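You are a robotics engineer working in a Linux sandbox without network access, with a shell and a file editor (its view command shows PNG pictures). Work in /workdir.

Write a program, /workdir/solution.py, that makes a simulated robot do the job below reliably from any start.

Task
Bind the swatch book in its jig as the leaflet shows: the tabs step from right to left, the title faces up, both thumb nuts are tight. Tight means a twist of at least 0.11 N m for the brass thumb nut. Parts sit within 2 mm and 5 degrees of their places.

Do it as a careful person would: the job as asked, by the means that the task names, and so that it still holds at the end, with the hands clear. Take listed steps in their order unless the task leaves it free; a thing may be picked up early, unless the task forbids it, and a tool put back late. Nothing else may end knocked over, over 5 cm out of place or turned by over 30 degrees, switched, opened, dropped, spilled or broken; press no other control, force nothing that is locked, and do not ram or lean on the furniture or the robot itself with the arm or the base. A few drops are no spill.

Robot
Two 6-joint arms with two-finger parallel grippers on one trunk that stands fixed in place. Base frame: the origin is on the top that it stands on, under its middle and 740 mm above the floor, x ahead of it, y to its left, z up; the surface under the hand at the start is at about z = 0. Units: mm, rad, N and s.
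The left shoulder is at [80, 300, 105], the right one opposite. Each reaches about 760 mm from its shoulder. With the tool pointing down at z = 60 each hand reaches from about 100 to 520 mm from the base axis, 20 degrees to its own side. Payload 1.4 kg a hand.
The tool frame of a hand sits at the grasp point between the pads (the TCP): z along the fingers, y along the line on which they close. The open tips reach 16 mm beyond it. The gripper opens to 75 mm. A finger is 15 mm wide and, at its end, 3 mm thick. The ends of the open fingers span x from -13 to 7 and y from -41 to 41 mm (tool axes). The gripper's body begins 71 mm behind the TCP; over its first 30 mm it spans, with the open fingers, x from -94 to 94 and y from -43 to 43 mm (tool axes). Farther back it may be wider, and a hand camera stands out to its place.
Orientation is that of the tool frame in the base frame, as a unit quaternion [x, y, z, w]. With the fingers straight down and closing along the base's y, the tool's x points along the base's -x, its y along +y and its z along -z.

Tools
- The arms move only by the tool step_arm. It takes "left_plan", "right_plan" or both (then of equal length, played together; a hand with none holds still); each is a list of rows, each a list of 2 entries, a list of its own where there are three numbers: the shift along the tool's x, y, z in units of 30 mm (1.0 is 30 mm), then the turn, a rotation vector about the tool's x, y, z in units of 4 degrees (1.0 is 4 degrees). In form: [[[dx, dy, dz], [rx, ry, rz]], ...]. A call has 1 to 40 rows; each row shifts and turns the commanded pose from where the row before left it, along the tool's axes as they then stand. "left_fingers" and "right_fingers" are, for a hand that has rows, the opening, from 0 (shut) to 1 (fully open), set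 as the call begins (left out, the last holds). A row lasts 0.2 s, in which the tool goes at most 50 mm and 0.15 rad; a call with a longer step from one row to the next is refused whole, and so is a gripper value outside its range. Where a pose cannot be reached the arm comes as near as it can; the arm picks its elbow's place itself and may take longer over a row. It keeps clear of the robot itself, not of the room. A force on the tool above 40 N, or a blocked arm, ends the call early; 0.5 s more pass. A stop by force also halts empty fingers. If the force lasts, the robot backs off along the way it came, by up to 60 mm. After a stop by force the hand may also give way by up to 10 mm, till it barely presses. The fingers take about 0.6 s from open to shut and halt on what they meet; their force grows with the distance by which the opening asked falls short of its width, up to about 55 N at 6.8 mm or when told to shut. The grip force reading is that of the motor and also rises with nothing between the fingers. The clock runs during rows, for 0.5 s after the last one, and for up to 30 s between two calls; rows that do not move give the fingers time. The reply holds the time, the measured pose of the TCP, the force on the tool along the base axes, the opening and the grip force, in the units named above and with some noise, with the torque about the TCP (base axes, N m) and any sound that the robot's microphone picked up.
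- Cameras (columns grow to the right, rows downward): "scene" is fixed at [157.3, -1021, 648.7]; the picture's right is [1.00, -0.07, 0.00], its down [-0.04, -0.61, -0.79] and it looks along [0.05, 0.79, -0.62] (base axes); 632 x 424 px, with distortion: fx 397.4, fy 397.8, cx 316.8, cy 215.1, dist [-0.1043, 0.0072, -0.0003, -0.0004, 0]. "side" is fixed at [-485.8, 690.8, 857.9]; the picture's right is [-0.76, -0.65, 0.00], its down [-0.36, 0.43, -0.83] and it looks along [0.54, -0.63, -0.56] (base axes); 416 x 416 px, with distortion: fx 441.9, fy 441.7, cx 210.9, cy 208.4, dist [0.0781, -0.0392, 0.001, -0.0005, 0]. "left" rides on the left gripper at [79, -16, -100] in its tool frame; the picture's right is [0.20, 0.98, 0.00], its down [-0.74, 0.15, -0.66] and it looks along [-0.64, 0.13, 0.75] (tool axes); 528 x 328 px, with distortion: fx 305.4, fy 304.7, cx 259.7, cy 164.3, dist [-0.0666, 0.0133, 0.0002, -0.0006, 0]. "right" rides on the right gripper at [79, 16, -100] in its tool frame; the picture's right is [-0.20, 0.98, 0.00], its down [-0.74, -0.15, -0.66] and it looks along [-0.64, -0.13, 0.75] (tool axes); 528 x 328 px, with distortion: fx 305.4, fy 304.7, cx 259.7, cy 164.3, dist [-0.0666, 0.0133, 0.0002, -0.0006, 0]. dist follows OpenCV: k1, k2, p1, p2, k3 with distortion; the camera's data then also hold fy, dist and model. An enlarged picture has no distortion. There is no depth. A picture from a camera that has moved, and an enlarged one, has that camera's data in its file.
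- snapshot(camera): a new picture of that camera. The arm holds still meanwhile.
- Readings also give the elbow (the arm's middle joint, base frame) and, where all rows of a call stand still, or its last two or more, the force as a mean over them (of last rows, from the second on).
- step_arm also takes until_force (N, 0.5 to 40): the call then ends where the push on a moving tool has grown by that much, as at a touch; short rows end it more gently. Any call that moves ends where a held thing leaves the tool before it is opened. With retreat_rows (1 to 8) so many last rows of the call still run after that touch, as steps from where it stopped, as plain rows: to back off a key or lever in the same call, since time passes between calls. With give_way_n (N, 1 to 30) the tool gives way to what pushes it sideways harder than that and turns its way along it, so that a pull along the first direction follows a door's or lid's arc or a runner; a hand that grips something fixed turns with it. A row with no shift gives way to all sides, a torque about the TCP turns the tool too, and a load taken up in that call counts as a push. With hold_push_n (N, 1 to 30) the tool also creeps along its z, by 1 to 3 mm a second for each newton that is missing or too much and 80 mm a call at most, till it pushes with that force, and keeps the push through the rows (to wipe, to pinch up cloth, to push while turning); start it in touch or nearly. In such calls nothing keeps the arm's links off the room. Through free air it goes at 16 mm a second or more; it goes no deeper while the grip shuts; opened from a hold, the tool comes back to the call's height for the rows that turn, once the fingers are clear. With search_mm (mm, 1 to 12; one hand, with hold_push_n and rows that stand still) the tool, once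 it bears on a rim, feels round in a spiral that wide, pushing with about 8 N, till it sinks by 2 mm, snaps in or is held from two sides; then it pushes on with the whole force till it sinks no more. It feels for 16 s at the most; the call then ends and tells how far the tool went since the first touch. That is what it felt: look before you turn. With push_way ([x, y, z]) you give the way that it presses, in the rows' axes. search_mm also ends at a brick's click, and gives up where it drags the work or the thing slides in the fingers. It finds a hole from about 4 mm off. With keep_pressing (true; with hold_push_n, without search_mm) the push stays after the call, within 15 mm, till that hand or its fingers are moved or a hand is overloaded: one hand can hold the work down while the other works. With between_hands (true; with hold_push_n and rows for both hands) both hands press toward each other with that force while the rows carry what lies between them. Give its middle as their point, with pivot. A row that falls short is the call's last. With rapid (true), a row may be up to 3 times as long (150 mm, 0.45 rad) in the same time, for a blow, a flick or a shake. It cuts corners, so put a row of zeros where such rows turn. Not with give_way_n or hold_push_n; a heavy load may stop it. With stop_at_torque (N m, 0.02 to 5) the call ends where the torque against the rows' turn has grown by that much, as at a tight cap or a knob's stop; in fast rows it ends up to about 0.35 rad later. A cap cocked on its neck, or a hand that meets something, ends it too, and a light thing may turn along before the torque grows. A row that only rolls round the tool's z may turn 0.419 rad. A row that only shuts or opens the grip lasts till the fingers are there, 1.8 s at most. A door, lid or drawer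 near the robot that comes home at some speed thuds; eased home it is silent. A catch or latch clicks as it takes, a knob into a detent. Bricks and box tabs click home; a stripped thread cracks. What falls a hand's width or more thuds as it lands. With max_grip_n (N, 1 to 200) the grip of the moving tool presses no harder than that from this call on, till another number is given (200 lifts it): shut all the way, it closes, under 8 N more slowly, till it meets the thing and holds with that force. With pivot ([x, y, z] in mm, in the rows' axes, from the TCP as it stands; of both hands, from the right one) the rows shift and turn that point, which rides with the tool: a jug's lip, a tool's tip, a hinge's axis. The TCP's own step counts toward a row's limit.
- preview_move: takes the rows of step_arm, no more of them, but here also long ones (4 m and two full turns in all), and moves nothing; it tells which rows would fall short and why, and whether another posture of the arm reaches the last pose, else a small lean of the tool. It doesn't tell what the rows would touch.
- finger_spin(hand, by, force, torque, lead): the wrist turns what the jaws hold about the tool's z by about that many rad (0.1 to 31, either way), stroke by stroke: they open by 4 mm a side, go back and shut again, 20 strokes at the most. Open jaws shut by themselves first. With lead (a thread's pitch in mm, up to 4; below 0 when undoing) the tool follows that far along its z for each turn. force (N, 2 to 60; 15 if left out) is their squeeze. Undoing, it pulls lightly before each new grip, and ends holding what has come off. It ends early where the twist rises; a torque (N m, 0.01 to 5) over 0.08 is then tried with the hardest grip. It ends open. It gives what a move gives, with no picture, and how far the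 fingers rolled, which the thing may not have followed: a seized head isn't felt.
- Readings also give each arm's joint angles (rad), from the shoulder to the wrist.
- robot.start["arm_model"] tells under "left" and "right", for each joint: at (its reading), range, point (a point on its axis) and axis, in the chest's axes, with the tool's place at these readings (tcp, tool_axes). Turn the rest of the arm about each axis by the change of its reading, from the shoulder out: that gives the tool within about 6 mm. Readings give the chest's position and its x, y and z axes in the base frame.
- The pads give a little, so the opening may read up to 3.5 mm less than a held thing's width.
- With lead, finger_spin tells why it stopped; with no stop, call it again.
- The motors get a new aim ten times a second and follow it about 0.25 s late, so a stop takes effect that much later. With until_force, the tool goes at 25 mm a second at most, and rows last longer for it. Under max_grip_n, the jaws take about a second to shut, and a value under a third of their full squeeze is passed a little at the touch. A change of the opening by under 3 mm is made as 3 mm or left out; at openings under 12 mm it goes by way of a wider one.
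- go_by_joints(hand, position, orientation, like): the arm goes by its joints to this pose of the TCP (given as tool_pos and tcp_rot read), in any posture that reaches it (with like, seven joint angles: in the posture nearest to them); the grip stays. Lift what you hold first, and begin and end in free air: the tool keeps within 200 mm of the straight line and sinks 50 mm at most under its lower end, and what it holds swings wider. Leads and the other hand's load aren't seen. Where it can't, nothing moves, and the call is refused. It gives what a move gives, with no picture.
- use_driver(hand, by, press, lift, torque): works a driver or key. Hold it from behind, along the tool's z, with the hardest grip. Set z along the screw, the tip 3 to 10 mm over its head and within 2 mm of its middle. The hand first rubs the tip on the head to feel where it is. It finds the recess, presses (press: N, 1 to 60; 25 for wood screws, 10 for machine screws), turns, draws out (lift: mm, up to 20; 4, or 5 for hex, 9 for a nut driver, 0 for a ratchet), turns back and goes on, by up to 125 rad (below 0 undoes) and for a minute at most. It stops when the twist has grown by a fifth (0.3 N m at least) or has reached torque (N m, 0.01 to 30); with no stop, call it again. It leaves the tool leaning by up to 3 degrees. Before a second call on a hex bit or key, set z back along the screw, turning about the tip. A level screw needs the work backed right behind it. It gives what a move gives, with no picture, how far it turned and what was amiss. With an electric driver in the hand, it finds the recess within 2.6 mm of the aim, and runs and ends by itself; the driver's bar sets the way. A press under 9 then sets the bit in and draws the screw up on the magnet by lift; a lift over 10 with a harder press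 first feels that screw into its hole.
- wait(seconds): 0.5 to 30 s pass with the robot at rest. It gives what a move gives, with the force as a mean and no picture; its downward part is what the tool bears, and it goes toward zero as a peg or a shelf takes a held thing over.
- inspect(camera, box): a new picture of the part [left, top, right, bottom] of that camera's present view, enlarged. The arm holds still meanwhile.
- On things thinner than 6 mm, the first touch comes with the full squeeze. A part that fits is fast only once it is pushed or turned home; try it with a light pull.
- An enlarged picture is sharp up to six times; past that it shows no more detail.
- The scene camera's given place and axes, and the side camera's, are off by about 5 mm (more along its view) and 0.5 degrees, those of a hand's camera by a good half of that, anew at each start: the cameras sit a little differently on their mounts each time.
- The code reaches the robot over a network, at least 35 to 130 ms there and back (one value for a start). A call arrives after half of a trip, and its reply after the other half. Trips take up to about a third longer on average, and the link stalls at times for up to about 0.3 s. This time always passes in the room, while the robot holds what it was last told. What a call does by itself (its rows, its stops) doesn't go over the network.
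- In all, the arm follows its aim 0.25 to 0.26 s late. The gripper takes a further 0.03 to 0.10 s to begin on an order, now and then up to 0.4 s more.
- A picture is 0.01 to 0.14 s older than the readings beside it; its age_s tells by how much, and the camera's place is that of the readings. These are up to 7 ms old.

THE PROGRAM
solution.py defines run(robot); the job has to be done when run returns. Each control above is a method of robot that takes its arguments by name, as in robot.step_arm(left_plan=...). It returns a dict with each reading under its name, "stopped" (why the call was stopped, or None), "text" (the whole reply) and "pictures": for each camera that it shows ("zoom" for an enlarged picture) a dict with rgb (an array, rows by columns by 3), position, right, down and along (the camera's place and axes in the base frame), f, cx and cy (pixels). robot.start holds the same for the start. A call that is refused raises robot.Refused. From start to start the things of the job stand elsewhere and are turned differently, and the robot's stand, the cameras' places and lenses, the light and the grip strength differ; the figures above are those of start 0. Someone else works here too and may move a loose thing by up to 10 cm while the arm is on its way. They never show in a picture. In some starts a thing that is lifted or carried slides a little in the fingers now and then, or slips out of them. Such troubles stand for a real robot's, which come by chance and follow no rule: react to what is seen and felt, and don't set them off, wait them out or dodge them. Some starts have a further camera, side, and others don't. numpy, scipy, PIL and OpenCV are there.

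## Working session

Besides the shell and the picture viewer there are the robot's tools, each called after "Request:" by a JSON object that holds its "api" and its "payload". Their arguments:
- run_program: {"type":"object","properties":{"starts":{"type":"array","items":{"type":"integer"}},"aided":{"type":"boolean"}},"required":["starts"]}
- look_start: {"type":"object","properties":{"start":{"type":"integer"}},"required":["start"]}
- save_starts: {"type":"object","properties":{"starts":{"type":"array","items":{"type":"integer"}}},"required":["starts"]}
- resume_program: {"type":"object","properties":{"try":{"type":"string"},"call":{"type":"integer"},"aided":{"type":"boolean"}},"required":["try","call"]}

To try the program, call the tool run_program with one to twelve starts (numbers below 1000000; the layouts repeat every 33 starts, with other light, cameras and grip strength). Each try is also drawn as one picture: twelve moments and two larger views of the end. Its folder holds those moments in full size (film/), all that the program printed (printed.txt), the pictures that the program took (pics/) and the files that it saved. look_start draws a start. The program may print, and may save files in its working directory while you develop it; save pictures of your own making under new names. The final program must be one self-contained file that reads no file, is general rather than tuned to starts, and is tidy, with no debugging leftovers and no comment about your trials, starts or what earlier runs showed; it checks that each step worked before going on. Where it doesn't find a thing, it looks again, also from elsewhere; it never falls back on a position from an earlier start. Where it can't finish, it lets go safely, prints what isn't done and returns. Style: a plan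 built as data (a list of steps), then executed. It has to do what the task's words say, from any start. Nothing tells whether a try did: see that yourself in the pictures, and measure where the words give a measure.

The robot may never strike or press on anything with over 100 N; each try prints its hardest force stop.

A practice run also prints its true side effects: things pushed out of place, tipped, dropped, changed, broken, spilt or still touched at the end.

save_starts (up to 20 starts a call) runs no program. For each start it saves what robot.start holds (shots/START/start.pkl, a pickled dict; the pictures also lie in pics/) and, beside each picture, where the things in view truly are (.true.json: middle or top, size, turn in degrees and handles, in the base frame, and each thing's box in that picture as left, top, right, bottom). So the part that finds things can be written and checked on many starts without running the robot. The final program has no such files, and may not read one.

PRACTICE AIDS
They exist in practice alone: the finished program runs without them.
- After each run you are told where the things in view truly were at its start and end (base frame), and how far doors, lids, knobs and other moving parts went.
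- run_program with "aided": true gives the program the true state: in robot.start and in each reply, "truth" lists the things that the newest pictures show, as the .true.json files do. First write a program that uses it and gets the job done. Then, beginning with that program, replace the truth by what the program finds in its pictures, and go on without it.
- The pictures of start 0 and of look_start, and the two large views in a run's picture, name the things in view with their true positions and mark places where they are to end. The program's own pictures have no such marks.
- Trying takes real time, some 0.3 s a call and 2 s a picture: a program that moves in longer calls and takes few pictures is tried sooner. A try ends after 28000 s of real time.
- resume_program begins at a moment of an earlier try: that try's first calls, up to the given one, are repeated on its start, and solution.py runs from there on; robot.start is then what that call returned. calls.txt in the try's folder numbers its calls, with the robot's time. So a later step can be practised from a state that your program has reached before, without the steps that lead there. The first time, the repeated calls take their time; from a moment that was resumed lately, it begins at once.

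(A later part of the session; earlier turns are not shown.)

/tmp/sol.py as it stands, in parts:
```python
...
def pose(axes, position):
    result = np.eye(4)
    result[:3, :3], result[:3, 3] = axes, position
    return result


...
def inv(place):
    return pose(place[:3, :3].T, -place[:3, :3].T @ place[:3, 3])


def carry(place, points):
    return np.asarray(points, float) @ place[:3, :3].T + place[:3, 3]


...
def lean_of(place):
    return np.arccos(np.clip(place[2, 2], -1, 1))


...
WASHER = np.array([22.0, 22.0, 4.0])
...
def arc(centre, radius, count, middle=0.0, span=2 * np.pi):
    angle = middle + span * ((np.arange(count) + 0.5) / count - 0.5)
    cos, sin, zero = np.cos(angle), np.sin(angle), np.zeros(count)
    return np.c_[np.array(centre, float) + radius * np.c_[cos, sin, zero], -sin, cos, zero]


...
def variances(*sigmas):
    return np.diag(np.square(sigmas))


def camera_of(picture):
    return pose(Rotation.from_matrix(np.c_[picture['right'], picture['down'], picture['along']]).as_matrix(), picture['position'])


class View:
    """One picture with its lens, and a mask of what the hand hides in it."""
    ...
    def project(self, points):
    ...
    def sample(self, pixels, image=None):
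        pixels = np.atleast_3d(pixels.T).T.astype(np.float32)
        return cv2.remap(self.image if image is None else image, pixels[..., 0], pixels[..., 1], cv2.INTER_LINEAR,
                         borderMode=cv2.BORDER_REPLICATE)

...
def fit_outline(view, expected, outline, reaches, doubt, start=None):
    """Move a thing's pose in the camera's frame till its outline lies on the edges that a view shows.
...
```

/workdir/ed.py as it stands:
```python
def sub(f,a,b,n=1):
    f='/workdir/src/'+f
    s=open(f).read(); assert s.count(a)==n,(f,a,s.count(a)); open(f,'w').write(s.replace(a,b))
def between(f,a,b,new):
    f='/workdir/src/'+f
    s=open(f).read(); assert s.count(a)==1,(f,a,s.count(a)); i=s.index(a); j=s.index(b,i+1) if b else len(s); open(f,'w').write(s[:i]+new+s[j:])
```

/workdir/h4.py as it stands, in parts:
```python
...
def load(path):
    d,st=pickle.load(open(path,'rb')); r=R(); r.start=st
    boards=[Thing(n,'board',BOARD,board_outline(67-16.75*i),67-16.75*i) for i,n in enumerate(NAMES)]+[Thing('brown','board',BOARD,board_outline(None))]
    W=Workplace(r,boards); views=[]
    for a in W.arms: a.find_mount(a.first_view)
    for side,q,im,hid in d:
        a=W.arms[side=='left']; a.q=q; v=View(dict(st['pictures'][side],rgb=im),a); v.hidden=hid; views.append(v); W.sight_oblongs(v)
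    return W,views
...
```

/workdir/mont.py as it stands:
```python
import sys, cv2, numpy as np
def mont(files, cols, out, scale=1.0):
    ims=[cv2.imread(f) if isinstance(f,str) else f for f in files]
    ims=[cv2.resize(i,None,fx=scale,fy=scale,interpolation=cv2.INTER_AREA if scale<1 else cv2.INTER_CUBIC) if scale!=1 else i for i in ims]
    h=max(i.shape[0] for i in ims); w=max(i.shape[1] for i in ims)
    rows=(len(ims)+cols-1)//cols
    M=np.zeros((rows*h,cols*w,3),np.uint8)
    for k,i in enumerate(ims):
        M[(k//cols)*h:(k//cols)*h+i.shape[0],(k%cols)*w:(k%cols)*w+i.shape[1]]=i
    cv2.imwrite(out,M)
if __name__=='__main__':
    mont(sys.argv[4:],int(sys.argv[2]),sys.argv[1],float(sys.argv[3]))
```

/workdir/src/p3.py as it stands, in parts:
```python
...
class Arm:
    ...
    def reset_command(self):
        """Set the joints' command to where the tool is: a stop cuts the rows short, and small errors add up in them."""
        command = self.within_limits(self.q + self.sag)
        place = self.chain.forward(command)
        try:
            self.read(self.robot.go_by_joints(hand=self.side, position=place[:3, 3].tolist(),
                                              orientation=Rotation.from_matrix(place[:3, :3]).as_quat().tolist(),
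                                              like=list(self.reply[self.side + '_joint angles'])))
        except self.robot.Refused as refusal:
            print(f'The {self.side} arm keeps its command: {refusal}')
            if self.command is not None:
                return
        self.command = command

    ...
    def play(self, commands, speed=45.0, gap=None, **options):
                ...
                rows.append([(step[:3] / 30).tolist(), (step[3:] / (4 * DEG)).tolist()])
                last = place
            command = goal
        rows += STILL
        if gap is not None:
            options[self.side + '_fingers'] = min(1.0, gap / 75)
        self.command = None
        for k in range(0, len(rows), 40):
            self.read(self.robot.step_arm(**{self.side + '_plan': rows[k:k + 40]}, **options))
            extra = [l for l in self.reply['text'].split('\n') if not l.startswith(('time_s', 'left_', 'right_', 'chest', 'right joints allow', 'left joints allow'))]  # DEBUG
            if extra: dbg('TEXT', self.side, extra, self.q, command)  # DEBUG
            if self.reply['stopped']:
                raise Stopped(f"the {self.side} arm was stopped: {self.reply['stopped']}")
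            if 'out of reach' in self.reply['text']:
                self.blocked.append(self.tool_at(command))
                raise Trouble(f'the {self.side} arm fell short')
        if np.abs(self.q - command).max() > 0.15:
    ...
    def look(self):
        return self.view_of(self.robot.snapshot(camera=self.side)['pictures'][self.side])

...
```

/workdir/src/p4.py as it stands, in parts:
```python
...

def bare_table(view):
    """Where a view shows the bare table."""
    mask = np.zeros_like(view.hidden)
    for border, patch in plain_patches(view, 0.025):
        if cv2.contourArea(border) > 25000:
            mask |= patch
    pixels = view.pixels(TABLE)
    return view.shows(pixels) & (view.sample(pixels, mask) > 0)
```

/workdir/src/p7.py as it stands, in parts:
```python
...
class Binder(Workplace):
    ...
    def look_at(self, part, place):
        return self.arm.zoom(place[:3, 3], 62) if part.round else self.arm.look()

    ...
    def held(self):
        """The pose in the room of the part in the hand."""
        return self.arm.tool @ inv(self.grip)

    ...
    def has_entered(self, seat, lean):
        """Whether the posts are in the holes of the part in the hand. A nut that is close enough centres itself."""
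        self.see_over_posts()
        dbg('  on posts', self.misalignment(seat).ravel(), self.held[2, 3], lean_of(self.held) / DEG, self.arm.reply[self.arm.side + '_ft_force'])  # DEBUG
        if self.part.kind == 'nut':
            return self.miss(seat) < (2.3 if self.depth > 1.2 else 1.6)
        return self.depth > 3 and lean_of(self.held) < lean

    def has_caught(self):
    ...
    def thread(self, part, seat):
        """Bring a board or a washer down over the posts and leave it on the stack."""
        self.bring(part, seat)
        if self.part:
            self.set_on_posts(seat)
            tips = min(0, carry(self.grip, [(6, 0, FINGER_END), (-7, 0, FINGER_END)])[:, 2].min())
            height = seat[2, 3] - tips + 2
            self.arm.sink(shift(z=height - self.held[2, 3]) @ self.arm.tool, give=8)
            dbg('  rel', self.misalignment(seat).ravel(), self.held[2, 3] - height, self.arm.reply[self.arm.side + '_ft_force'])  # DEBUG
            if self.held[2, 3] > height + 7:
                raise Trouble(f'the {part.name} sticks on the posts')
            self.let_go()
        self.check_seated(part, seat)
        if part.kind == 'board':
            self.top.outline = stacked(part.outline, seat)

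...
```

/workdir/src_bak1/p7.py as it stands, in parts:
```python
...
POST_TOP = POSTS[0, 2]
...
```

```bash
cd /workdir && cat > fix16.py <<'E'
from ed import *
sub('p4.py','''def bare_table(view):''','''def shows_post(view, place):
    """Whether the brass of a post fills the hole of a washer with that pose in the camera's frame."""
    def yellowness(*radii):
        points = np.vstack([arc((0, 0, WASHER[2]), radius, 12)[:, :3] for radius in radii])
        return view.sample(view.project(carry(place, points)), view.yellowness)

    return np.percentile(yellowness(0.7, 1.4), 25) > np.median(yellowness(7)) + 29


def bare_table(view):''')
sub('p7.py','''        return self.depth > 3 and lean_of(self.held) < lean
''','''        if self.part.kind == 'washer':
            return shows_post(self.look_at(self.part, self.held), inv(self.grip @ self.arm.mount))
        return self.depth > 4.5 and lean_of(self.held) < lean
''')
sub('p7.py',"if self.held[2, 3] > height + 7:","if self.held[2, 3] > height + min(7, 0.3 * (POST_TOP - height)):")
E
python3 fix16.py; for s in 127 185; do echo $s; ls runs/050_start$s/pics | grep png | sort -n | awk -F_ '$1>55 && $1<260' | tr '\n' ' '; echo; done
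```

```text
127
058_left.png 060_left.png 063_left.png 065_left.png 068_left.png 070_left.png 075_zoom.png 077_zoom.png 079_zoom.png 082_zoom.png 084_zoom.png 088_right.png 090_right.png 092_right.png 102_right.png 105_right.png 106_zoom.png 107_zoom.png 109_zoom.png 113_right.png 117_right.png 121_right.png 130_right.png 135_left.png 137_left.png 140_left.png 146_left.png 153_left.png 157_left.png 159_left.png 167_left.png 169_left.png 178_left.png 181_left.png 188_left.png 200_right.png 202_right.png 210_right.png 212_right.png 213_zoom.png 214_zoom.png 217_zoom.png 219_right.png 221_right.png 227_right.png 237_right.png 240_right.png 243_right.png 245_right.png 251_right.png 
185
056_left.png 059_left.png 061_left.png 064_left.png 067_left.png 069_left.png 074_zoom.png 076_zoom.png 077_zoom.png 079_zoom.png 082_zoom.png 087_zoom.png 092_right.png 093_right.png 099_right.png 102_right.png 105_right.png 107_right.png 113_right.png 124_right.png 126_right.png 134_right.png 136_right.png 137_zoom.png 138_zoom.png 141_zoom.png 143_right.png 145_right.png 147_right.png 150_right.png 154_right.png 164_right.png 167_right.png 170_right.png 178_right.png 180_right.png 181_zoom.png 182_zoom.png 184_zoom.png 186_right.png 190_right.png 192_right.png 198_right.png 208_right.png 212_right.png 214_right.png 216_right.png 225_right.png 227_right.png 228_zoom.png 229_zoom.png 231_zoom.png 233_right.png 238_right.png 243_right.png 251_right.png 255_right.png 257_right.png 
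```

```bash
cd /workdir && P=runs/050_start127/pics; Q=runs/050_start185/pics; python3 mont.py v/m.png 3 0.9 $P/140_left.png $P/146_left.png $P/153_left.png $P/159_left.png $P/169_left.png $P/181_left.png $Q/092_right.png $Q/093_right.png $Q/099_right.png
```

```text
(no output)
```

View /workdir/v/m.png

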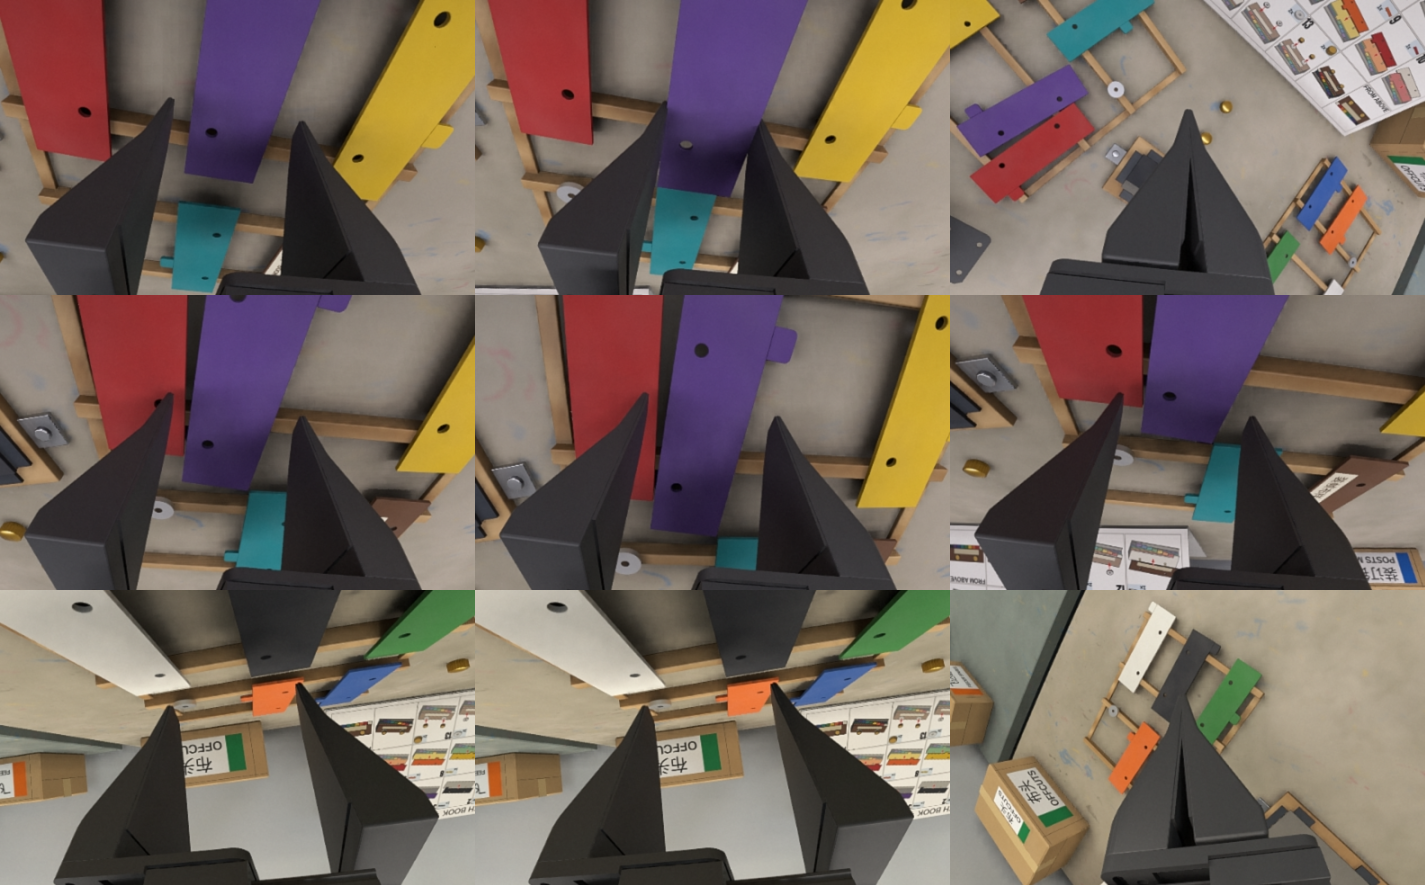

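```bash
cd /workdir && python3 fin.py && cp -r src src_bak10 && cp solution.py final_b.py && diff final_a.py final_b.py; cat > wz3.py <<'E'
import glob,os,sys,json,cv2,numpy as np,shutil
shutil.copy('/workdir/solution.py','/tmp/sol.py')
sys.path[:0]=['/tmp']; os.chdir('/tmp')
from sol import *
class A: q=None
for s,n in ((151,533),(151,647),(151,666),(140,574),(140,592),(128,709)):
    f=f'/workdir/runs/050_start{s}/pics/{n}_zoom.'; p=json.load(open(f+'json')); p['rgb']=cv2.imread(f+'png')[...,::-1]; v=View(p,A); fits=[]
    for z in (-6,0,6):
        for dy in (-3,0,3):
            pl=pose(camera_of(p)[:3,:3].T,(0,0,141+z)); pl[:2,3]=(v.size/2-v.centre)/v.focal*(141+z)+(0,dy)
            fits.append(fit_outline(v,pl,washer_outline,(3,1.5,.7,.5),variances(3,3,5,.08,.08,.01)))
    print(s,n,shows_post(v,max(fits,key=lambda f:f.count).place))
E
python3 wz3.py
```

```text
undefined []
unused ['_', 'JOINTS'] ['run']
washer_outline {'eye'}
1708 lines; longest 132 3 []
815a816,824
> def shows_post(view, place):
>     """Whether the brass of a post fills the hole of a washer with that pose in the camera's frame."""
>     def yellowness(*radii):
>         points = np.vstack([arc((0, 0, WASHER[2]), radius, 12)[:, :3] for radius in radii])
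>         return view.sample(view.project(carry(place, points)), view.yellowness)
> 
>     return np.percentile(yellowness(0.7, 1.4), 25) > np.median(yellowness(7)) + 29
> 
> 
1432c1441,1443
<         return self.depth > 3 and lean_of(self.held) < lean
---
>         if self.part.kind == 'washer':
>             return shows_post(self.look_at(self.part, self.held), inv(self.grip @ self.arm.mount))
>         return self.depth > 4.5 and lean_of(self.held) < lean
1491c1502
<             if self.held[2, 3] > height + 7:
---
>             if self.held[2, 3] > height + min(7, 0.3 * (POST_TOP - height)):
151 533 False
151 647 False
151 666 True
140 574 False
140 592 True
128 709 True
```

Request:
{"api": "run_program", "payload": {"starts": [151,184,218,132,133,135,139,141,144,153,154,155]}}

```text
start 151: the program ran to its end; ended at 1854 s after 940 calls; force stops 0; side effects: none; picture: runs/051_start151/film.png
truly, at the start (base frame, mm): black swatch board middle [189.0, -554.0, 14.0], turned -157.0 degrees; purple swatch board middle [257.0, 143.0, 14.0], turned 164.0 degrees; blue swatch board middle [330.0, -419.0, 14.0], turned 22.0 degrees; teal swatch board middle [427.0, 82.0, 14.0], turned -15.0 degrees; green swatch board middle [158.0, -474.0, 14.0], turned -159.0 degrees; yellow swatch board middle [281.0, 226.0, 14.0], turned 166.0 degrees; orange swatch board middle [361.0, -500.0, 14.0], turned 19.0 degrees; red swatch board middle [230.0, 49.0, 14.0], turned -18.0 degrees; white swatch board middle [225.0, -645.0, 14.0], turned 20.0 degrees; brown front cover middle [452.0, 171.0, 14.0], turned -18.0 degrees; silver washer middle [357.0, 19.0, 14.0], turned -106.0 degrees; silver washer middle [344.0, -592.0, 14.0], turned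 -69.0 degrees; brass thumb nut middle [405.0, -193.0, 6.0], turned 78.0 degrees; brass thumb nut middle [437.0, -276.0, 6.0], turned -157.0 degrees; back cover middle [264.0, -220.0, 30.0], turned -90.0 degrees; slatted rest middle [342.0, 113.0, 6.0], turned -106.0 degrees
truly, at the end (base frame, mm): black swatch board middle [264.0, -220.0, 12.0], turned -91.0 degrees; purple swatch board middle [265.0, -221.0, 15.0], turned -90.0 degrees; blue swatch board middle [264.0, -220.0, 18.0], turned -90.0 degrees; teal swatch board middle [264.0, -221.0, 21.0], turned -90.0 degrees; green swatch board middle [265.0, -220.0, 24.0], turned -90.0 degrees; yellow swatch board middle [265.0, -220.0, 27.0], turned -90.0 degrees; orange swatch board middle [264.0, -220.0, 30.0], turned -90.0 degrees; red swatch board middle [265.0, -221.0, 33.0], turned -90.0 degrees; white swatch board middle [265.0, -221.0, 36.0], turned -90.0 degrees; brown front cover middle [271.0, -221.0, 39.0], turned -90.0 degrees; silver washer middle [280.0, -260.0, 43.0], turned -157.0 degrees; silver washer middle [281.0, -181.0, 43.0], turned 17.0 degrees; brass thumb nut middle [280.0, -260.0, 51.0], turned 59.0 degrees; brass thumb nut middle [280.0, -180.0, 51.0], turned -139.0 degrees; slatted rest middle [275.0, -527.0, 6.0], turned -69.0 degrees; green furniture middle [220.0, 675.0, 6.0], turned -2.0 degrees
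The book is bound.

start 184: the program ran to its end; ended at 1762 s after 895 calls; force stops 0; side effects: none; picture: runs/051_start184/film.png
truly, at the start (base frame, mm): black swatch board middle [189.0, -554.0, 14.0], turned -157.0 degrees; purple swatch board middle [257.0, 143.0, 14.0], turned 164.0 degrees; blue swatch board middle [330.0, -419.0, 14.0], turned 22.0 degrees; teal swatch board middle [427.0, 82.0, 14.0], turned -15.0 degrees; green swatch board middle [158.0, -474.0, 14.0], turned -159.0 degrees; yellow swatch board middle [281.0, 226.0, 14.0], turned 166.0 degrees; orange swatch board middle [361.0, -500.0, 14.0], turned 19.0 degrees; red swatch board middle [230.0, 49.0, 14.0], turned -18.0 degrees; white swatch board middle [225.0, -645.0, 14.0], turned 20.0 degrees; brown front cover middle [452.0, 171.0, 14.0], turned -18.0 degrees; silver washer middle [357.0, 19.0, 14.0], turned -106.0 degrees; silver washer middle [344.0, -592.0, 14.0], turned -69.0 degrees; brass thumb nut middle [405.0, -193.0, 6.0], turned 78.0 degrees; brass thumb nut middle [437.0, -276.0, 6.0], turned -157.0 degrees; back cover middle [264.0, -220.0, 30.0], turned -90.0 degrees; slatted rest middle [342.0, 113.0, 6.0], turned -106.0 degrees
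truly, at the end (base frame, mm): black swatch board middle [264.0, -220.0, 12.0], turned -90.0 degrees; purple swatch board middle [264.0, -220.0, 15.0], turned -90.0 degrees; blue swatch board middle [264.0, -220.0, 18.0], turned -90.0 degrees; teal swatch board middle [265.0, -220.0, 21.0], turned -90.0 degrees; green swatch board middle [265.0, -220.0, 24.0], turned -90.0 degrees; yellow swatch board middle [264.0, -220.0, 27.0], turned -90.0 degrees; orange swatch board middle [264.0, -220.0, 30.0], turned -90.0 degrees; red swatch board middle [265.0, -220.0, 33.0], turned -90.0 degrees; white swatch board middle [265.0, -220.0, 36.0], turned -90.0 degrees; brown front cover middle [271.0, -220.0, 39.0], turned -90.0 degrees; silver washer middle [281.0, -260.0, 43.0], turned -142.0 degrees; silver washer middle [281.0, -180.0, 43.0], turned 16.0 degrees; brass thumb nut middle [280.0, -180.0, 51.0], turned 88.0 degrees; brass thumb nut middle [280.0, -260.0, 51.0], turned -173.0 degrees; slatted rest middle [275.0, -527.0, 6.0], turned -69.0 degrees; green furniture middle [220.0, 675.0, 6.0], turned -2.0 degrees
The book is bound.

start 218: the program ran to its end; ended at 948 s after 504 calls; force stops 0; side effects: none; picture: runs/051_start218/film.png
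truly, at the start (base frame, mm): black swatch board middle [527.0, -463.0, 14.0], turned -129.0 degrees; purple swatch board middle [165.0, 20.0, 14.0], turned -139.0 degrees; blue swatch board middle [591.0, -278.0, 14.0], turned 50.0 degrees; teal swatch board middle [308.0, 129.0, 14.0], turned 42.0 degrees; green swatch board middle [463.0, -406.0, 14.0], turned -131.0 degrees; yellow swatch board middle [108.0, 84.0, 14.0], turned -137.0 degrees; orange swatch board middle [655.0, -335.0, 14.0], turned 47.0 degrees; red swatch board middle [229.0, -54.0, 14.0], turned 39.0 degrees; white swatch board middle [601.0, -527.0, 14.0], turned 48.0 degrees; brown front cover middle [248.0, 198.0, 14.0], turned 39.0 degrees; silver washer middle [323.0, 36.0, 14.0], turned -49.0 degrees; silver washer middle [683.0, -426.0, 14.0], turned -41.0 degrees; brass thumb nut middle [443.0, -98.0, 6.0], turned -34.0 degrees; brass thumb nut middle [495.0, -199.0, 6.0], turned -99.0 degrees; binding post carton middle [339.0, 453.0, 30.0], turned -48.0 degrees; slatted rest middle [236.0, 74.0, 6.0], turned -49.0 degrees
truly, at the end (base frame, mm): black swatch board middle [343.0, -181.0, 12.0], turned -46.0 degrees; purple swatch board middle [342.0, -181.0, 15.0], turned -45.0 degrees; blue swatch board middle [343.0, -182.0, 18.0], turned -45.0 degrees; teal swatch board middle [343.0, -181.0, 21.0], turned -45.0 degrees; green swatch board middle [342.0, -181.0, 24.0], turned -45.0 degrees; yellow swatch board middle [343.0, -181.0, 27.0], turned -45.0 degrees; orange swatch board middle [343.0, -181.0, 30.0], turned -45.0 degrees; red swatch board middle [342.0, -181.0, 33.0], turned -45.0 degrees; white swatch board middle [622.0, -539.0, 14.0], turned 54.0 degrees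; brown front cover middle [248.0, 198.0, 14.0], turned 39.0 degrees; silver washer middle [323.0, 36.0, 14.0], turned -49.0 degrees; silver washer middle [684.0, -426.0, 14.0], turned -41.0 degrees; brass thumb nut middle [443.0, -98.0, 6.0], turned -34.0 degrees; brass thumb nut middle [495.0, -199.0, 6.0], turned -99.0 degrees; binding post carton middle [339.0, 453.0, 30.0], turned -48.0 degrees; spare type carton middle [88.0, 697.0, 25.0], turned -49.0 degrees
blue board, attempt 1: the right arm was stopped: stopped in row 5 (right hand): the held thing left the tool; the commanded pose is now the measured one
blue board, attempt 2: the right arm was stopped: stopped in row 4 (right hand): the held thing left the tool; the commanded pose is now the measured one
white board, attempt 1: no arm can bring the white board to the jig
white board, attempt 2: no arm can bring the white board to the jig
white board, attempt 3: no arm can bring the white board to the jig
white board, attempt 4: no arm can bring the white board to the jig
white board, attempt 5: the fingers missed the white board
white board, attempt 6: the white board is not where it was
white board, attempt 7: no arm can bring the white board to the jig
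white board, attempt 8: no arm can bring the white board to the jig
white board, attempt 9: no arm can bring the white board to the jig
white board, attempt 10: no arm can bring the white board to the jig
Not done: white board, front cover, first washer, second washer, first nut, second nut

start 132: the program ran to its end; ended at 1886 s after 938 calls; force stops 0; side effects: none; picture: runs/051_start132/film.png
truly, at the start (base frame, mm): black swatch board middle [169.0, -523.0, 14.0], turned -177.0 degrees; purple swatch board middle [241.0, 141.0, 14.0], turned 169.0 degrees; blue swatch board middle [349.0, -447.0, 14.0], turned 2.0 degrees; teal swatch board middle [415.0, 94.0, 14.0], turned -10.0 degrees; green swatch board middle [169.0, -437.0, 14.0], turned -179.0 degrees; yellow swatch board middle [257.0, 226.0, 14.0], turned 171.0 degrees; orange swatch board middle [350.0, -533.0, 14.0], turned -1.0 degrees; red swatch board middle [221.0, 45.0, 14.0], turned -13.0 degrees; white swatch board middle [171.0, -621.0, 14.0], turned 0.0 degrees; brown front cover middle [433.0, 184.0, 14.0], turned -13.0 degrees; silver washer middle [350.0, 25.0, 14.0], turned -101.0 degrees; silver washer middle [301.0, -613.0, 14.0], turned -89.0 degrees; brass thumb nut middle [517.0, -100.0, 6.0], turned -174.0 degrees; brass thumb nut middle [510.0, -355.0, 6.0], turned -109.0 degrees; back cover middle [264.0, -220.0, 30.0], turned -90.0 degrees; slatted rest middle [328.0, 118.0, 6.0], turned -101.0 degrees
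truly, at the end (base frame, mm): black swatch board middle [265.0, -221.0, 12.0], turned -91.0 degrees; purple swatch board middle [265.0, -220.0, 15.0], turned -90.0 degrees; blue swatch board middle [264.0, -220.0, 18.0], turned -90.0 degrees; teal swatch board middle [265.0, -220.0, 21.0], turned -90.0 degrees; green swatch board middle [265.0, -220.0, 24.0], turned -90.0 degrees; yellow swatch board middle [265.0, -220.0, 27.0], turned -90.0 degrees; orange swatch board middle [265.0, -220.0, 30.0], turned -90.0 degrees; red swatch board middle [264.0, -220.0, 33.0], turned -90.0 degrees; white swatch board middle [265.0, -220.0, 36.0], turned -90.0 degrees; brown front cover middle [271.0, -220.0, 39.0], turned -90.0 degrees; silver washer middle [280.0, -260.0, 43.0], turned -157.0 degrees; silver washer middle [281.0, -180.0, 43.0], turned 17.0 degrees; brass thumb nut middle [280.0, -260.0, 51.0], turned 158.0 degrees; brass thumb nut middle [280.0, -180.0, 51.0], turned -81.0 degrees; slatted rest middle [260.0, -528.0, 6.0], turned -89.0 degrees; green furniture middle [220.0, 675.0, 6.0], turned -2.0 degrees
The book is bound.

start 133: the program ran to its end; ended at 1851 s after 948 calls; force stops 0; side effects: none; picture: runs/051_start133/film.png
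truly, at the start (base frame, mm): black swatch board middle [252.0, -369.0, 14.0], turned -159.0 degrees; purple swatch board middle [254.0, 300.0, 14.0], turned 164.0 degrees; blue swatch board middle [399.0, -241.0, 14.0], turned 20.0 degrees; teal swatch board middle [425.0, 240.0, 14.0], turned -15.0 degrees; green swatch board middle [225.0, -287.0, 14.0], turned -161.0 degrees; yellow swatch board middle [277.0, 383.0, 14.0], turned 166.0 degrees; orange swatch board middle [426.0, -322.0, 14.0], turned 17.0 degrees; red swatch board middle [228.0, 206.0, 14.0], turned -18.0 degrees; white swatch board middle [284.0, -461.0, 14.0], turned 18.0 degrees; brown front cover middle [449.0, 329.0, 14.0], turned -18.0 degrees; silver washer middle [355.0, 177.0, 14.0], turned -106.0 degrees; silver washer middle [405.0, -414.0, 14.0], turned -71.0 degrees; brass thumb nut middle [397.0, -136.0, 6.0], turned 108.0 degrees; slatted rest middle [340.0, 270.0, 6.0], turned -106.0 degrees; slatted rest middle [340.0, -345.0, 6.0], turned -71.0 degrees; leaflet middle [653.0, -97.0, 133.0], turned -88.0 degrees
truly, at the end (base frame, mm): black swatch board middle [264.0, -21.0, 12.0], turned -91.0 degrees; purple swatch board middle [264.0, -21.0, 15.0], turned -91.0 degrees; blue swatch board middle [264.0, -21.0, 18.0], turned -90.0 degrees; teal swatch board middle [264.0, -21.0, 21.0], turned -90.0 degrees; green swatch board middle [264.0, -21.0, 24.0], turned -90.0 degrees; yellow swatch board middle [264.0, -21.0, 27.0], turned -90.0 degrees; orange swatch board middle [264.0, -21.0, 30.0], turned -90.0 degrees; red swatch board middle [265.0, -21.0, 33.0], turned -90.0 degrees; white swatch board middle [264.0, -21.0, 36.0], turned -90.0 degrees; brown front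 cover middle [270.0, -21.0, 39.0], turned -90.0 degrees; silver washer middle [280.0, -61.0, 43.0], turned -73.0 degrees; silver washer middle [280.0, 19.0, 43.0], turned 41.0 degrees; brass thumb nut middle [280.0, -60.0, 51.0], turned 165.0 degrees; brass thumb nut middle [280.0, 20.0, 51.0], turned 129.0 degrees; slatted rest middle [340.0, -345.0, 6.0], turned -71.0 degrees; slatted rest middle [340.0, 270.0, 6.0], turned -106.0 degrees
The book is bound.

start 135: the program ran to its end; ended at 2057 s after 1007 calls; force stops 0; side effects: none; picture: runs/051_start135/film.png
truly, at the start (base frame, mm): black swatch board middle [236.0, -315.0, 14.0], turned -164.0 degrees; purple swatch board middle [236.0, 322.0, 14.0], turned 174.0 degrees; blue swatch board middle [393.0, -199.0, 14.0], turned 15.0 degrees; teal swatch board middle [414.0, 291.0, 14.0], turned -5.0 degrees; green swatch board middle [215.0, -232.0, 14.0], turned -166.0 degrees; yellow swatch board middle [245.0, 407.0, 14.0], turned 176.0 degrees; orange swatch board middle [414.0, -283.0, 14.0], turned 12.0 degrees; red swatch board middle [225.0, 224.0, 14.0], turned -8.0 degrees; white swatch board middle [260.0, -410.0, 14.0], turned 13.0 degrees; brown front cover middle [424.0, 382.0, 14.0], turned -8.0 degrees; silver washer middle [356.0, 217.0, 14.0], turned -96.0 degrees; silver washer middle [385.0, -373.0, 14.0], turned -76.0 degrees; brass thumb nut middle [435.0, 78.0, 6.0], turned 157.0 degrees; brass thumb nut middle [375.0, -16.0, 6.0], turned 18.0 degrees; slatted rest middle [325.0, 306.0, 6.0], turned -96.0 degrees; slatted rest middle [325.0, -299.0, 6.0], turned -76.0 degrees
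truly, at the end (base frame, mm): black swatch board middle [264.0, -20.0, 12.0], turned -90.0 degrees; purple swatch board middle [264.0, -20.0, 15.0], turned -90.0 degrees; blue swatch board middle [265.0, -21.0, 18.0], turned -90.0 degrees; teal swatch board middle [264.0, -21.0, 21.0], turned -90.0 degrees; green swatch board middle [264.0, -21.0, 24.0], turned -90.0 degrees; yellow swatch board middle [264.0, -20.0, 27.0], turned -90.0 degrees; orange swatch board middle [265.0, -20.0, 30.0], turned -90.0 degrees; red swatch board middle [264.0, -21.0, 33.0], turned -89.0 degrees; white swatch board middle [264.0, -20.0, 36.0], turned -90.0 degrees; brown front cover middle [271.0, -21.0, 39.0], turned -90.0 degrees; silver washer middle [280.0, -60.0, 43.0], turned -71.0 degrees; silver washer middle [280.0, 20.0, 43.0], turned 42.0 degrees; brass thumb nut middle [280.0, 20.0, 51.0], turned 127.0 degrees; brass thumb nut middle [280.0, -60.0, 51.0], turned 9.0 degrees; slatted rest middle [325.0, -299.0, 6.0], turned -76.0 degrees; slatted rest middle [325.0, 306.0, 6.0], turned -96.0 degrees
The book is bound.

start 139: the program ran to its end; ended at 1792 s after 893 calls; force stops 0; side effects: none; picture: runs/051_start139/film.png
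truly, at the start (base frame, mm): black swatch board middle [173.0, -535.0, 14.0], turned 180.0 degrees; purple swatch board middle [241.0, 107.0, 14.0], turned 168.0 degrees; blue swatch board middle [356.0, -468.0, 14.0], turned -1.0 degrees; teal swatch board middle [414.0, 56.0, 14.0], turned -11.0 degrees; green swatch board middle [177.0, -449.0, 14.0], turned 178.0 degrees; yellow swatch board middle [259.0, 191.0, 14.0], turned 170.0 degrees; orange swatch board middle [353.0, -554.0, 14.0], turned -4.0 degrees; red swatch board middle [220.0, 11.0, 14.0], turned -14.0 degrees; white swatch board middle [169.0, -633.0, 14.0], turned -3.0 degrees; brown front cover middle [434.0, 146.0, 14.0], turned -14.0 degrees; silver washer middle [348.0, -11.0, 14.0], turned -102.0 degrees; silver washer middle [300.0, -632.0, 14.0], turned -92.0 degrees; brass thumb nut middle [447.0, -270.0, 6.0], turned -178.0 degrees; brass thumb nut middle [495.0, -398.0, 6.0], turned -19.0 degrees; back cover middle [264.0, -220.0, 30.0], turned -90.0 degrees; slatted rest middle [328.0, 82.0, 6.0], turned -102.0 degrees
truly, at the end (base frame, mm): black swatch board middle [264.0, -220.0, 12.0], turned -90.0 degrees; purple swatch board middle [264.0, -220.0, 15.0], turned -89.0 degrees; blue swatch board middle [264.0, -220.0, 18.0], turned -89.0 degrees; teal swatch board middle [264.0, -220.0, 21.0], turned -89.0 degrees; green swatch board middle [264.0, -220.0, 24.0], turned -90.0 degrees; orange swatch board middle [265.0, -220.0, 30.0], turned -90.0 degrees; red swatch board middle [265.0, -220.0, 33.0], turned -90.0 degrees; white swatch board middle [265.0, -220.0, 36.0], turned -90.0 degrees; brown front cover middle [271.0, -220.0, 39.0], turned -90.0 degrees; silver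 washer middle [280.0, -260.0, 43.0], turned -155.0 degrees; silver washer middle [280.0, -181.0, 43.0], turned 13.0 degrees; brass thumb nut middle [280.0, -260.0, 51.0], turned 165.0 degrees; slatted rest middle [263.0, -545.0, 6.0], turned -92.0 degrees; green furniture middle [220.0, 675.0, 6.0], turned -2.0 degrees; back cover middle [264.0, -220.0, 29.0], turned -90.0 degrees; brass rule middle [350.0, 825.0, 12.0], turned -88.0 degrees
The book is bound.

start 141: the program ran to its end; ended at 2027 s after 972 calls; force stops 0; side effects: none; picture: runs/051_start141/film.png
truly, at the start (base frame, mm): black swatch board middle [255.0, -372.0, 14.0], turned -172.0 degrees; purple swatch board middle [247.0, 191.0, 14.0], turned -161.0 degrees; blue swatch board middle [426.0, -278.0, 14.0], turned 7.0 degrees; teal swatch board middle [421.0, 239.0, 14.0], turned 20.0 degrees; green swatch board middle [245.0, -286.0, 14.0], turned -174.0 degrees; yellow swatch board middle [219.0, 273.0, 14.0], turned -159.0 degrees; orange swatch board middle [435.0, -364.0, 14.0], turned 4.0 degrees; red swatch board middle [279.0, 99.0, 14.0], turned 17.0 degrees; white swatch board middle [266.0, -469.0, 14.0], turned 5.0 degrees; brown front cover middle [391.0, 326.0, 14.0], turned 17.0 degrees; silver washer middle [400.0, 147.0, 14.0], turned -71.0 degrees; silver washer middle [394.0, -449.0, 14.0], turned -84.0 degrees; brass thumb nut middle [375.0, -57.0, 6.0], turned -57.0 degrees; brass thumb nut middle [430.0, -90.0, 6.0], turned 148.0 degrees; slatted rest middle [334.0, 215.0, 6.0], turned -71.0 degrees; slatted rest middle [345.0, -368.0, 6.0], turned -84.0 degrees
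truly, at the end (base frame, mm): black swatch board middle [264.0, -120.0, 12.0], turned -90.0 degrees; purple swatch board middle [264.0, -120.0, 15.0], turned -89.0 degrees; blue swatch board middle [264.0, -120.0, 18.0], turned -89.0 degrees; teal swatch board middle [264.0, -121.0, 21.0], turned -89.0 degrees; green swatch board middle [264.0, -120.0, 24.0], turned -90.0 degrees; yellow swatch board middle [264.0, -121.0, 27.0], turned -90.0 degrees; orange swatch board middle [265.0, -120.0, 30.0], turned -90.0 degrees; red swatch board middle [265.0, -120.0, 33.0], turned -90.0 degrees; white swatch board middle [265.0, -121.0, 36.0], turned -90.0 degrees; brown front cover middle [271.0, -121.0, 39.0], turned -90.0 degrees; silver washer middle [280.0, -161.0, 43.0], turned -78.0 degrees; silver washer middle [281.0, -80.0, 43.0], turned 29.0 degrees; brass thumb nut middle [281.0, -160.0, 51.0], turned -73.0 degrees; brass thumb nut middle [281.0, -80.0, 51.0], turned 141.0 degrees; slatted rest middle [345.0, -368.0, 6.0], turned -84.0 degrees; slatted rest middle [334.0, 215.0, 6.0], turned -71.0 degrees
The book is bound.

start 144: the program ran to its end; ended at 1980 s after 997 calls; force stops 0; side effects: none; picture: runs/051_start144/film.png
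truly, at the start (base frame, mm): black swatch board middle [218.0, -286.0, 14.0], turned 178.0 degrees; purple swatch board middle [250.0, 334.0, 14.0], turned -166.0 degrees; blue swatch board middle [404.0, -225.0, 14.0], turned -3.0 degrees; teal swatch board middle [428.0, 365.0, 14.0], turned 15.0 degrees; green swatch board middle [225.0, -200.0, 14.0], turned 176.0 degrees; yellow swatch board middle [230.0, 418.0, 14.0], turned -164.0 degrees; orange swatch board middle [397.0, -311.0, 14.0], turned -6.0 degrees; red swatch board middle [273.0, 239.0, 14.0], turned 12.0 degrees; white swatch board middle [212.0, -384.0, 14.0], turned -5.0 degrees; brown front cover middle [406.0, 455.0, 14.0], turned 12.0 degrees; silver washer middle [398.0, 276.0, 14.0], turned -76.0 degrees; silver washer middle [342.0, -387.0, 14.0], turned -94.0 degrees; brass thumb nut middle [361.0, -1.0, 6.0], turned 109.0 degrees; brass thumb nut middle [442.0, -91.0, 6.0], turned -104.0 degrees; slatted rest middle [339.0, 350.0, 6.0], turned -76.0 degrees; slatted rest middle [308.0, -298.0, 6.0], turned -94.0 degrees
truly, at the end (base frame, mm): black swatch board middle [264.0, 30.0, 12.0], turned -90.0 degrees; purple swatch board middle [265.0, 30.0, 15.0], turned -90.0 degrees; blue swatch board middle [265.0, 30.0, 18.0], turned -90.0 degrees; teal swatch board middle [265.0, 29.0, 21.0], turned -90.0 degrees; green swatch board middle [265.0, 29.0, 24.0], turned -90.0 degrees; yellow swatch board middle [265.0, 29.0, 27.0], turned -90.0 degrees; orange swatch board middle [265.0, 29.0, 30.0], turned -90.0 degrees; red swatch board middle [265.0, 29.0, 33.0], turned -90.0 degrees; white swatch board middle [265.0, 30.0, 36.0], turned -90.0 degrees; brown front cover middle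 [271.0, 29.0, 39.0], turned -90.0 degrees; silver washer middle [280.0, -11.0, 43.0], turned -67.0 degrees; silver washer middle [280.0, 70.0, 43.0], turned 37.0 degrees; brass thumb nut middle [280.0, -10.0, 51.0], turned 103.0 degrees; brass thumb nut middle [280.0, 70.0, 51.0], turned -90.0 degrees; slatted rest middle [339.0, 350.0, 6.0], turned -76.0 degrees; slatted rest middle [308.0, -298.0, 6.0], turned -94.0 degrees
The book is bound.

start 153: the program ran to its end; ended at 2059 s after 1003 calls; force stops 0; side effects: none; picture: runs/051_start153/film.png
truly, at the start (base frame, mm): black swatch board middle [216.0, -291.0, 14.0], turned -164.0 degrees; purple swatch board middle [267.0, 272.0, 14.0], turned -176.0 degrees; blue swatch board middle [372.0, -174.0, 14.0], turned 15.0 degrees; teal swatch board middle [447.0, 272.0, 14.0], turned 5.0 degrees; green swatch board middle [195.0, -208.0, 14.0], turned -166.0 degrees; yellow swatch board middle [261.0, 357.0, 14.0], turned -174.0 degrees; orange swatch board middle [393.0, -258.0, 14.0], turned 12.0 degrees; red swatch board middle [273.0, 174.0, 14.0], turned 2.0 degrees; white swatch board middle [241.0, -386.0, 14.0], turned 13.0 degrees; brown front cover middle [441.0, 363.0, 14.0], turned 2.0 degrees; silver washer middle [402.0, 188.0, 14.0], turned -86.0 degrees; silver washer middle [365.0, -348.0, 14.0], turned -76.0 degrees; brass thumb nut middle [348.0, -72.0, 6.0], turned 179.0 degrees; brass thumb nut middle [468.0, -80.0, 6.0], turned -34.0 degrees; slatted rest middle [357.0, 272.0, 6.0], turned -86.0 degrees; slatted rest middle [305.0, -274.0, 6.0], turned -76.0 degrees
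truly, at the end (base frame, mm): black swatch board middle [264.0, -19.0, 12.0], turned -91.0 degrees; purple swatch board middle [265.0, -20.0, 15.0], turned -90.0 degrees; blue swatch board middle [265.0, -21.0, 18.0], turned -90.0 degrees; teal swatch board middle [265.0, -21.0, 21.0], turned -90.0 degrees; green swatch board middle [264.0, -21.0, 24.0], turned -90.0 degrees; yellow swatch board middle [265.0, -20.0, 27.0], turned -91.0 degrees; orange swatch board middle [265.0, -19.0, 30.0], turned -91.0 degrees; red swatch board middle [265.0, -20.0, 33.0], turned -90.0 degrees; white swatch board middle [265.0, -20.0, 36.0], turned -90.0 degrees; brown front cover middle [271.0, -20.0, 39.0], turned -90.0 degrees; silver washer middle [280.0, -60.0, 43.0], turned -69.0 degrees; silver washer middle [280.0, 19.0, 43.0], turned 36.0 degrees; brass thumb nut middle [280.0, -60.0, 51.0], turned -178.0 degrees; brass thumb nut middle [280.0, 20.0, 51.0], turned -14.0 degrees; slatted rest middle [305.0, -274.0, 6.0], turned -76.0 degrees; slatted rest middle [357.0, 272.0, 6.0], turned -86.0 degrees
The book is bound.

start 154: the program ran to its end; ended at 1951 s after 990 calls; force stops 0; side effects: none; picture: runs/051_start154/film.png
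truly, at the start (base frame, mm): black swatch board middle [174.0, -544.0, 14.0], turned -172.0 degrees; purple swatch board middle [200.0, 86.0, 14.0], turned -163.0 degrees; blue swatch board middle [346.0, -452.0, 14.0], turned 7.0 degrees; teal swatch board middle [375.0, 129.0, 14.0], turned 18.0 degrees; green swatch board middle [166.0, -458.0, 14.0], turned -174.0 degrees; yellow swatch board middle [174.0, 168.0, 14.0], turned -161.0 degrees; orange swatch board middle [354.0, -538.0, 14.0], turned 4.0 degrees; red swatch board middle [229.0, -8.0, 14.0], turned 15.0 degrees; white swatch board middle [184.0, -641.0, 14.0], turned 5.0 degrees; brown front cover middle [347.0, 216.0, 14.0], turned 15.0 degrees; silver washer middle [351.0, 37.0, 14.0], turned -73.0 degrees; silver washer middle [312.0, -622.0, 14.0], turned -84.0 degrees; brass thumb nut middle [452.0, -180.0, 6.0], turned 143.0 degrees; brass thumb nut middle [374.0, -262.0, 6.0], turned 120.0 degrees; back cover middle [264.0, -220.0, 30.0], turned -90.0 degrees; leaflet middle [640.0, -235.0, 133.0], turned -88.0 degrees
truly, at the end (base frame, mm): black swatch board middle [264.0, -220.0, 12.0], turned -91.0 degrees; purple swatch board middle [264.0, -220.0, 15.0], turned -91.0 degrees; blue swatch board middle [264.0, -220.0, 18.0], turned -91.0 degrees; teal swatch board middle [264.0, -220.0, 21.0], turned -90.0 degrees; green swatch board middle [264.0, -220.0, 24.0], turned -90.0 degrees; yellow swatch board middle [264.0, -220.0, 27.0], turned -90.0 degrees; orange swatch board middle [265.0, -220.0, 30.0], turned -90.0 degrees; red swatch board middle [265.0, -220.0, 33.0], turned -91.0 degrees; white swatch board middle [265.0, -220.0, 36.0], turned -90.0 degrees; brown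 front cover middle [271.0, -221.0, 39.0], turned -90.0 degrees; silver washer middle [280.0, -261.0, 43.0], turned -157.0 degrees; silver washer middle [280.0, -181.0, 43.0], turned 12.0 degrees; brass thumb nut middle [280.0, -260.0, 51.0], turned 112.0 degrees; brass thumb nut middle [280.0, -180.0, 51.0], turned 127.0 degrees; slatted rest middle [264.0, -541.0, 6.0], turned -84.0 degrees; green furniture middle [220.0, 675.0, 6.0], turned -2.0 degrees
The book is bound.

start 155: the program ran to its end; ended at 1747 s after 889 calls; force stops 0; side effects: none; picture: runs/051_start155/film.png
truly, at the start (base frame, mm): black swatch board middle [163.0, -488.0, 14.0], turned 175.0 degrees; purple swatch board middle [203.0, 95.0, 14.0], turned -173.0 degrees; blue swatch board middle [350.0, -436.0, 14.0], turned -6.0 degrees; teal swatch board middle [383.0, 105.0, 14.0], turned 8.0 degrees; green swatch board middle [173.0, -403.0, 14.0], turned 173.0 degrees; yellow swatch board middle [193.0, 180.0, 14.0], turned -171.0 degrees; orange swatch board middle [340.0, -521.0, 14.0], turned -9.0 degrees; red swatch board middle [215.0, -2.0, 14.0], turned 5.0 degrees; white swatch board middle [151.0, -586.0, 14.0], turned -8.0 degrees; brown front cover middle [372.0, 196.0, 14.0], turned 5.0 degrees; silver washer middle [343.0, 19.0, 14.0], turned -83.0 degrees; silver washer middle [281.0, -595.0, 14.0], turned -97.0 degrees; brass thumb nut middle [421.0, -256.0, 6.0], turned -115.0 degrees; brass thumb nut middle [449.0, -169.0, 6.0], turned -85.0 degrees; back cover middle [264.0, -220.0, 30.0], turned -90.0 degrees; slatted rest middle [293.0, 100.0, 6.0], turned -83.0 degrees
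truly, at the end (base frame, mm): black swatch board middle [264.0, -219.0, 12.0], turned -90.0 degrees; purple swatch board middle [264.0, -219.0, 15.0], turned -90.0 degrees; blue swatch board middle [265.0, -219.0, 18.0], turned -90.0 degrees; teal swatch board middle [264.0, -219.0, 21.0], turned -90.0 degrees; green swatch board middle [264.0, -219.0, 24.0], turned -90.0 degrees; yellow swatch board middle [264.0, -219.0, 27.0], turned -90.0 degrees; orange swatch board middle [264.0, -219.0, 30.0], turned -90.0 degrees; red swatch board middle [265.0, -219.0, 33.0], turned -90.0 degrees; white swatch board middle [265.0, -219.0, 36.0], turned -90.0 degrees; brown front cover middle [271.0, -219.0, 39.0], turned -90.0 degrees; silver washer middle [280.0, -260.0, 43.0], turned -149.0 degrees; silver washer middle [280.0, -180.0, 43.0], turned 15.0 degrees; brass thumb nut middle [281.0, -180.0, 51.0], turned -111.0 degrees; brass thumb nut middle [280.0, -260.0, 51.0], turned -122.0 degrees; slatted rest middle [251.0, -505.0, 6.0], turned -97.0 degrees; green furniture middle [220.0, 675.0, 6.0], turned -2.0 degrees
The book is bound.
```

```bash
cd /workdir; P=runs/051_start139/pics; ls $P | grep png | sort -n | tail -6 | tr '\n' ' '; A=$(ls $P | grep "right.png" | sort -n | tail -2 | sed "s#^#$P/#"); B=$(ls $P | grep "zoom.png" | sort -n | tail -1 | sed "s#^#$P/#"); python3 mont.py v/m.png 3 1 $A $B; echo; ls runs/051_start218/pics | grep png | sort -n | tail -50 | tr '\n' ' '
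```

```text
931_zoom.png 937_zoom.png 943_zoom.png 949_zoom.png 955_right.png 956_zoom.png 
374_right.png 375_zoom.png 376_zoom.png 378_zoom.png 381_right.png 383_right.png 388_right.png 394_right.png 397_right.png 399_right.png 401_right.png 403_right.png 406_right.png 413_right.png 423_right.png 426_right.png 428_right.png 435_right.png 437_right.png 438_zoom.png 439_zoom.png 441_zoom.png 444_right.png 450_right.png 457_right.png 460_right.png 462_right.png 470_right.png 473_right.png 474_zoom.png 475_zoom.png 477_zoom.png 480_right.png 483_right.png 486_right.png 490_right.png 497_right.png 501_right.png 505_right.png 509_right.png 513_right.png 516_right.png 518_right.png 520_right.png 535_right.png 536_right.png 540_right.png 544_right.png 549_right.png 553_right.png 
```

View /workdir/v/m.png

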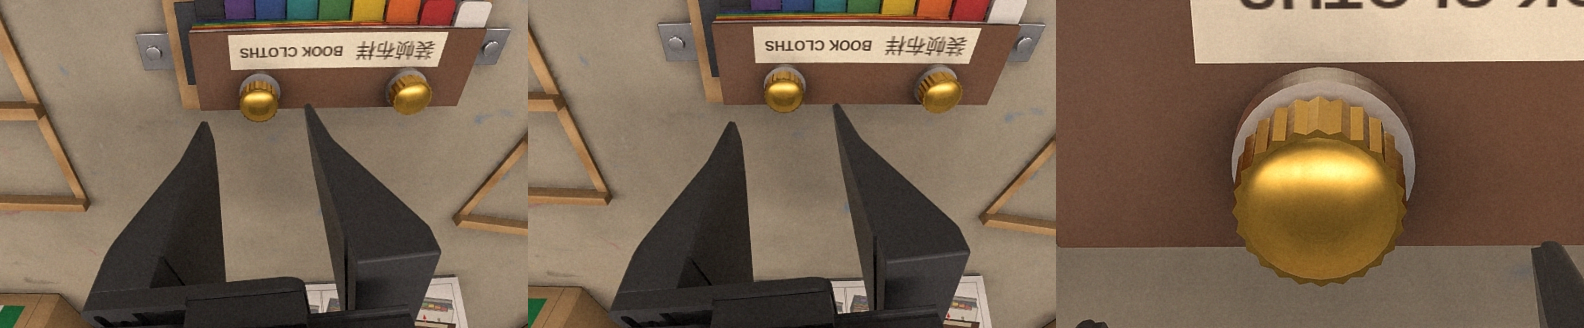

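```bash
cd /workdir && P=runs/051_start218/pics; python3 mont.py v/m.png 3 1 $P/497_right.png $P/513_right.png $P/516_right.png $P/518_right.png $P/520_right.png $P/535_right.png $P/536_right.png $P/540_right.png $P/553_right.png; tail -62 runs/051_start218/calls.txt | awk '{print $1,$2,$4}' | tr '\n' ';' | sed 's/step_arm/S/g; s/inspect/I/g; s/snapshot/P/g; s/go_by_joints/J/g'
```

```text
443 830.4 S;444 832.0 S;445 833.6 S;446 836.0 S;447 836.1 P;448 838.9 S;449 840.5 S;450 847.0 S;451 847.0 P;452 849.7 S;453 851.3 S;454 852.9 S;455 853.0 P;456 855.7 S;457 857.3 S;458 858.9 S;459 859.0 P;460 861.6 S;461 863.2 S;462 864.8 S;463 864.9 P;464 866.8 J;465 871.2 S;466 871.3 P;467 873.9 S;468 874.0 P;469 876.6 S;470 876.7 P;471 879.0 S;472 880.5 S;473 882.1 S;474 883.8 S;475 885.4 S;476 887.0 S;477 888.6 S;478 890.4 S;479 892.2 S;480 895.4 S;481 897.2 S;482 898.7 J;483 906.1 S;484 906.2 P;485 906.9 P;486 910.4 S;487 912.2 S;488 920.6 S;489 920.7 P;490 923.3 S;491 924.9 S;492 926.5 S;493 926.6 P;494 929.2 S;495 930.8 S;496 932.4 S;497 932.5 P;498 935.1 S;499 936.7 S;500 938.3 S;501 938.4 P;502 941.0 S;503 942.6 S;504 948.2 S;
```

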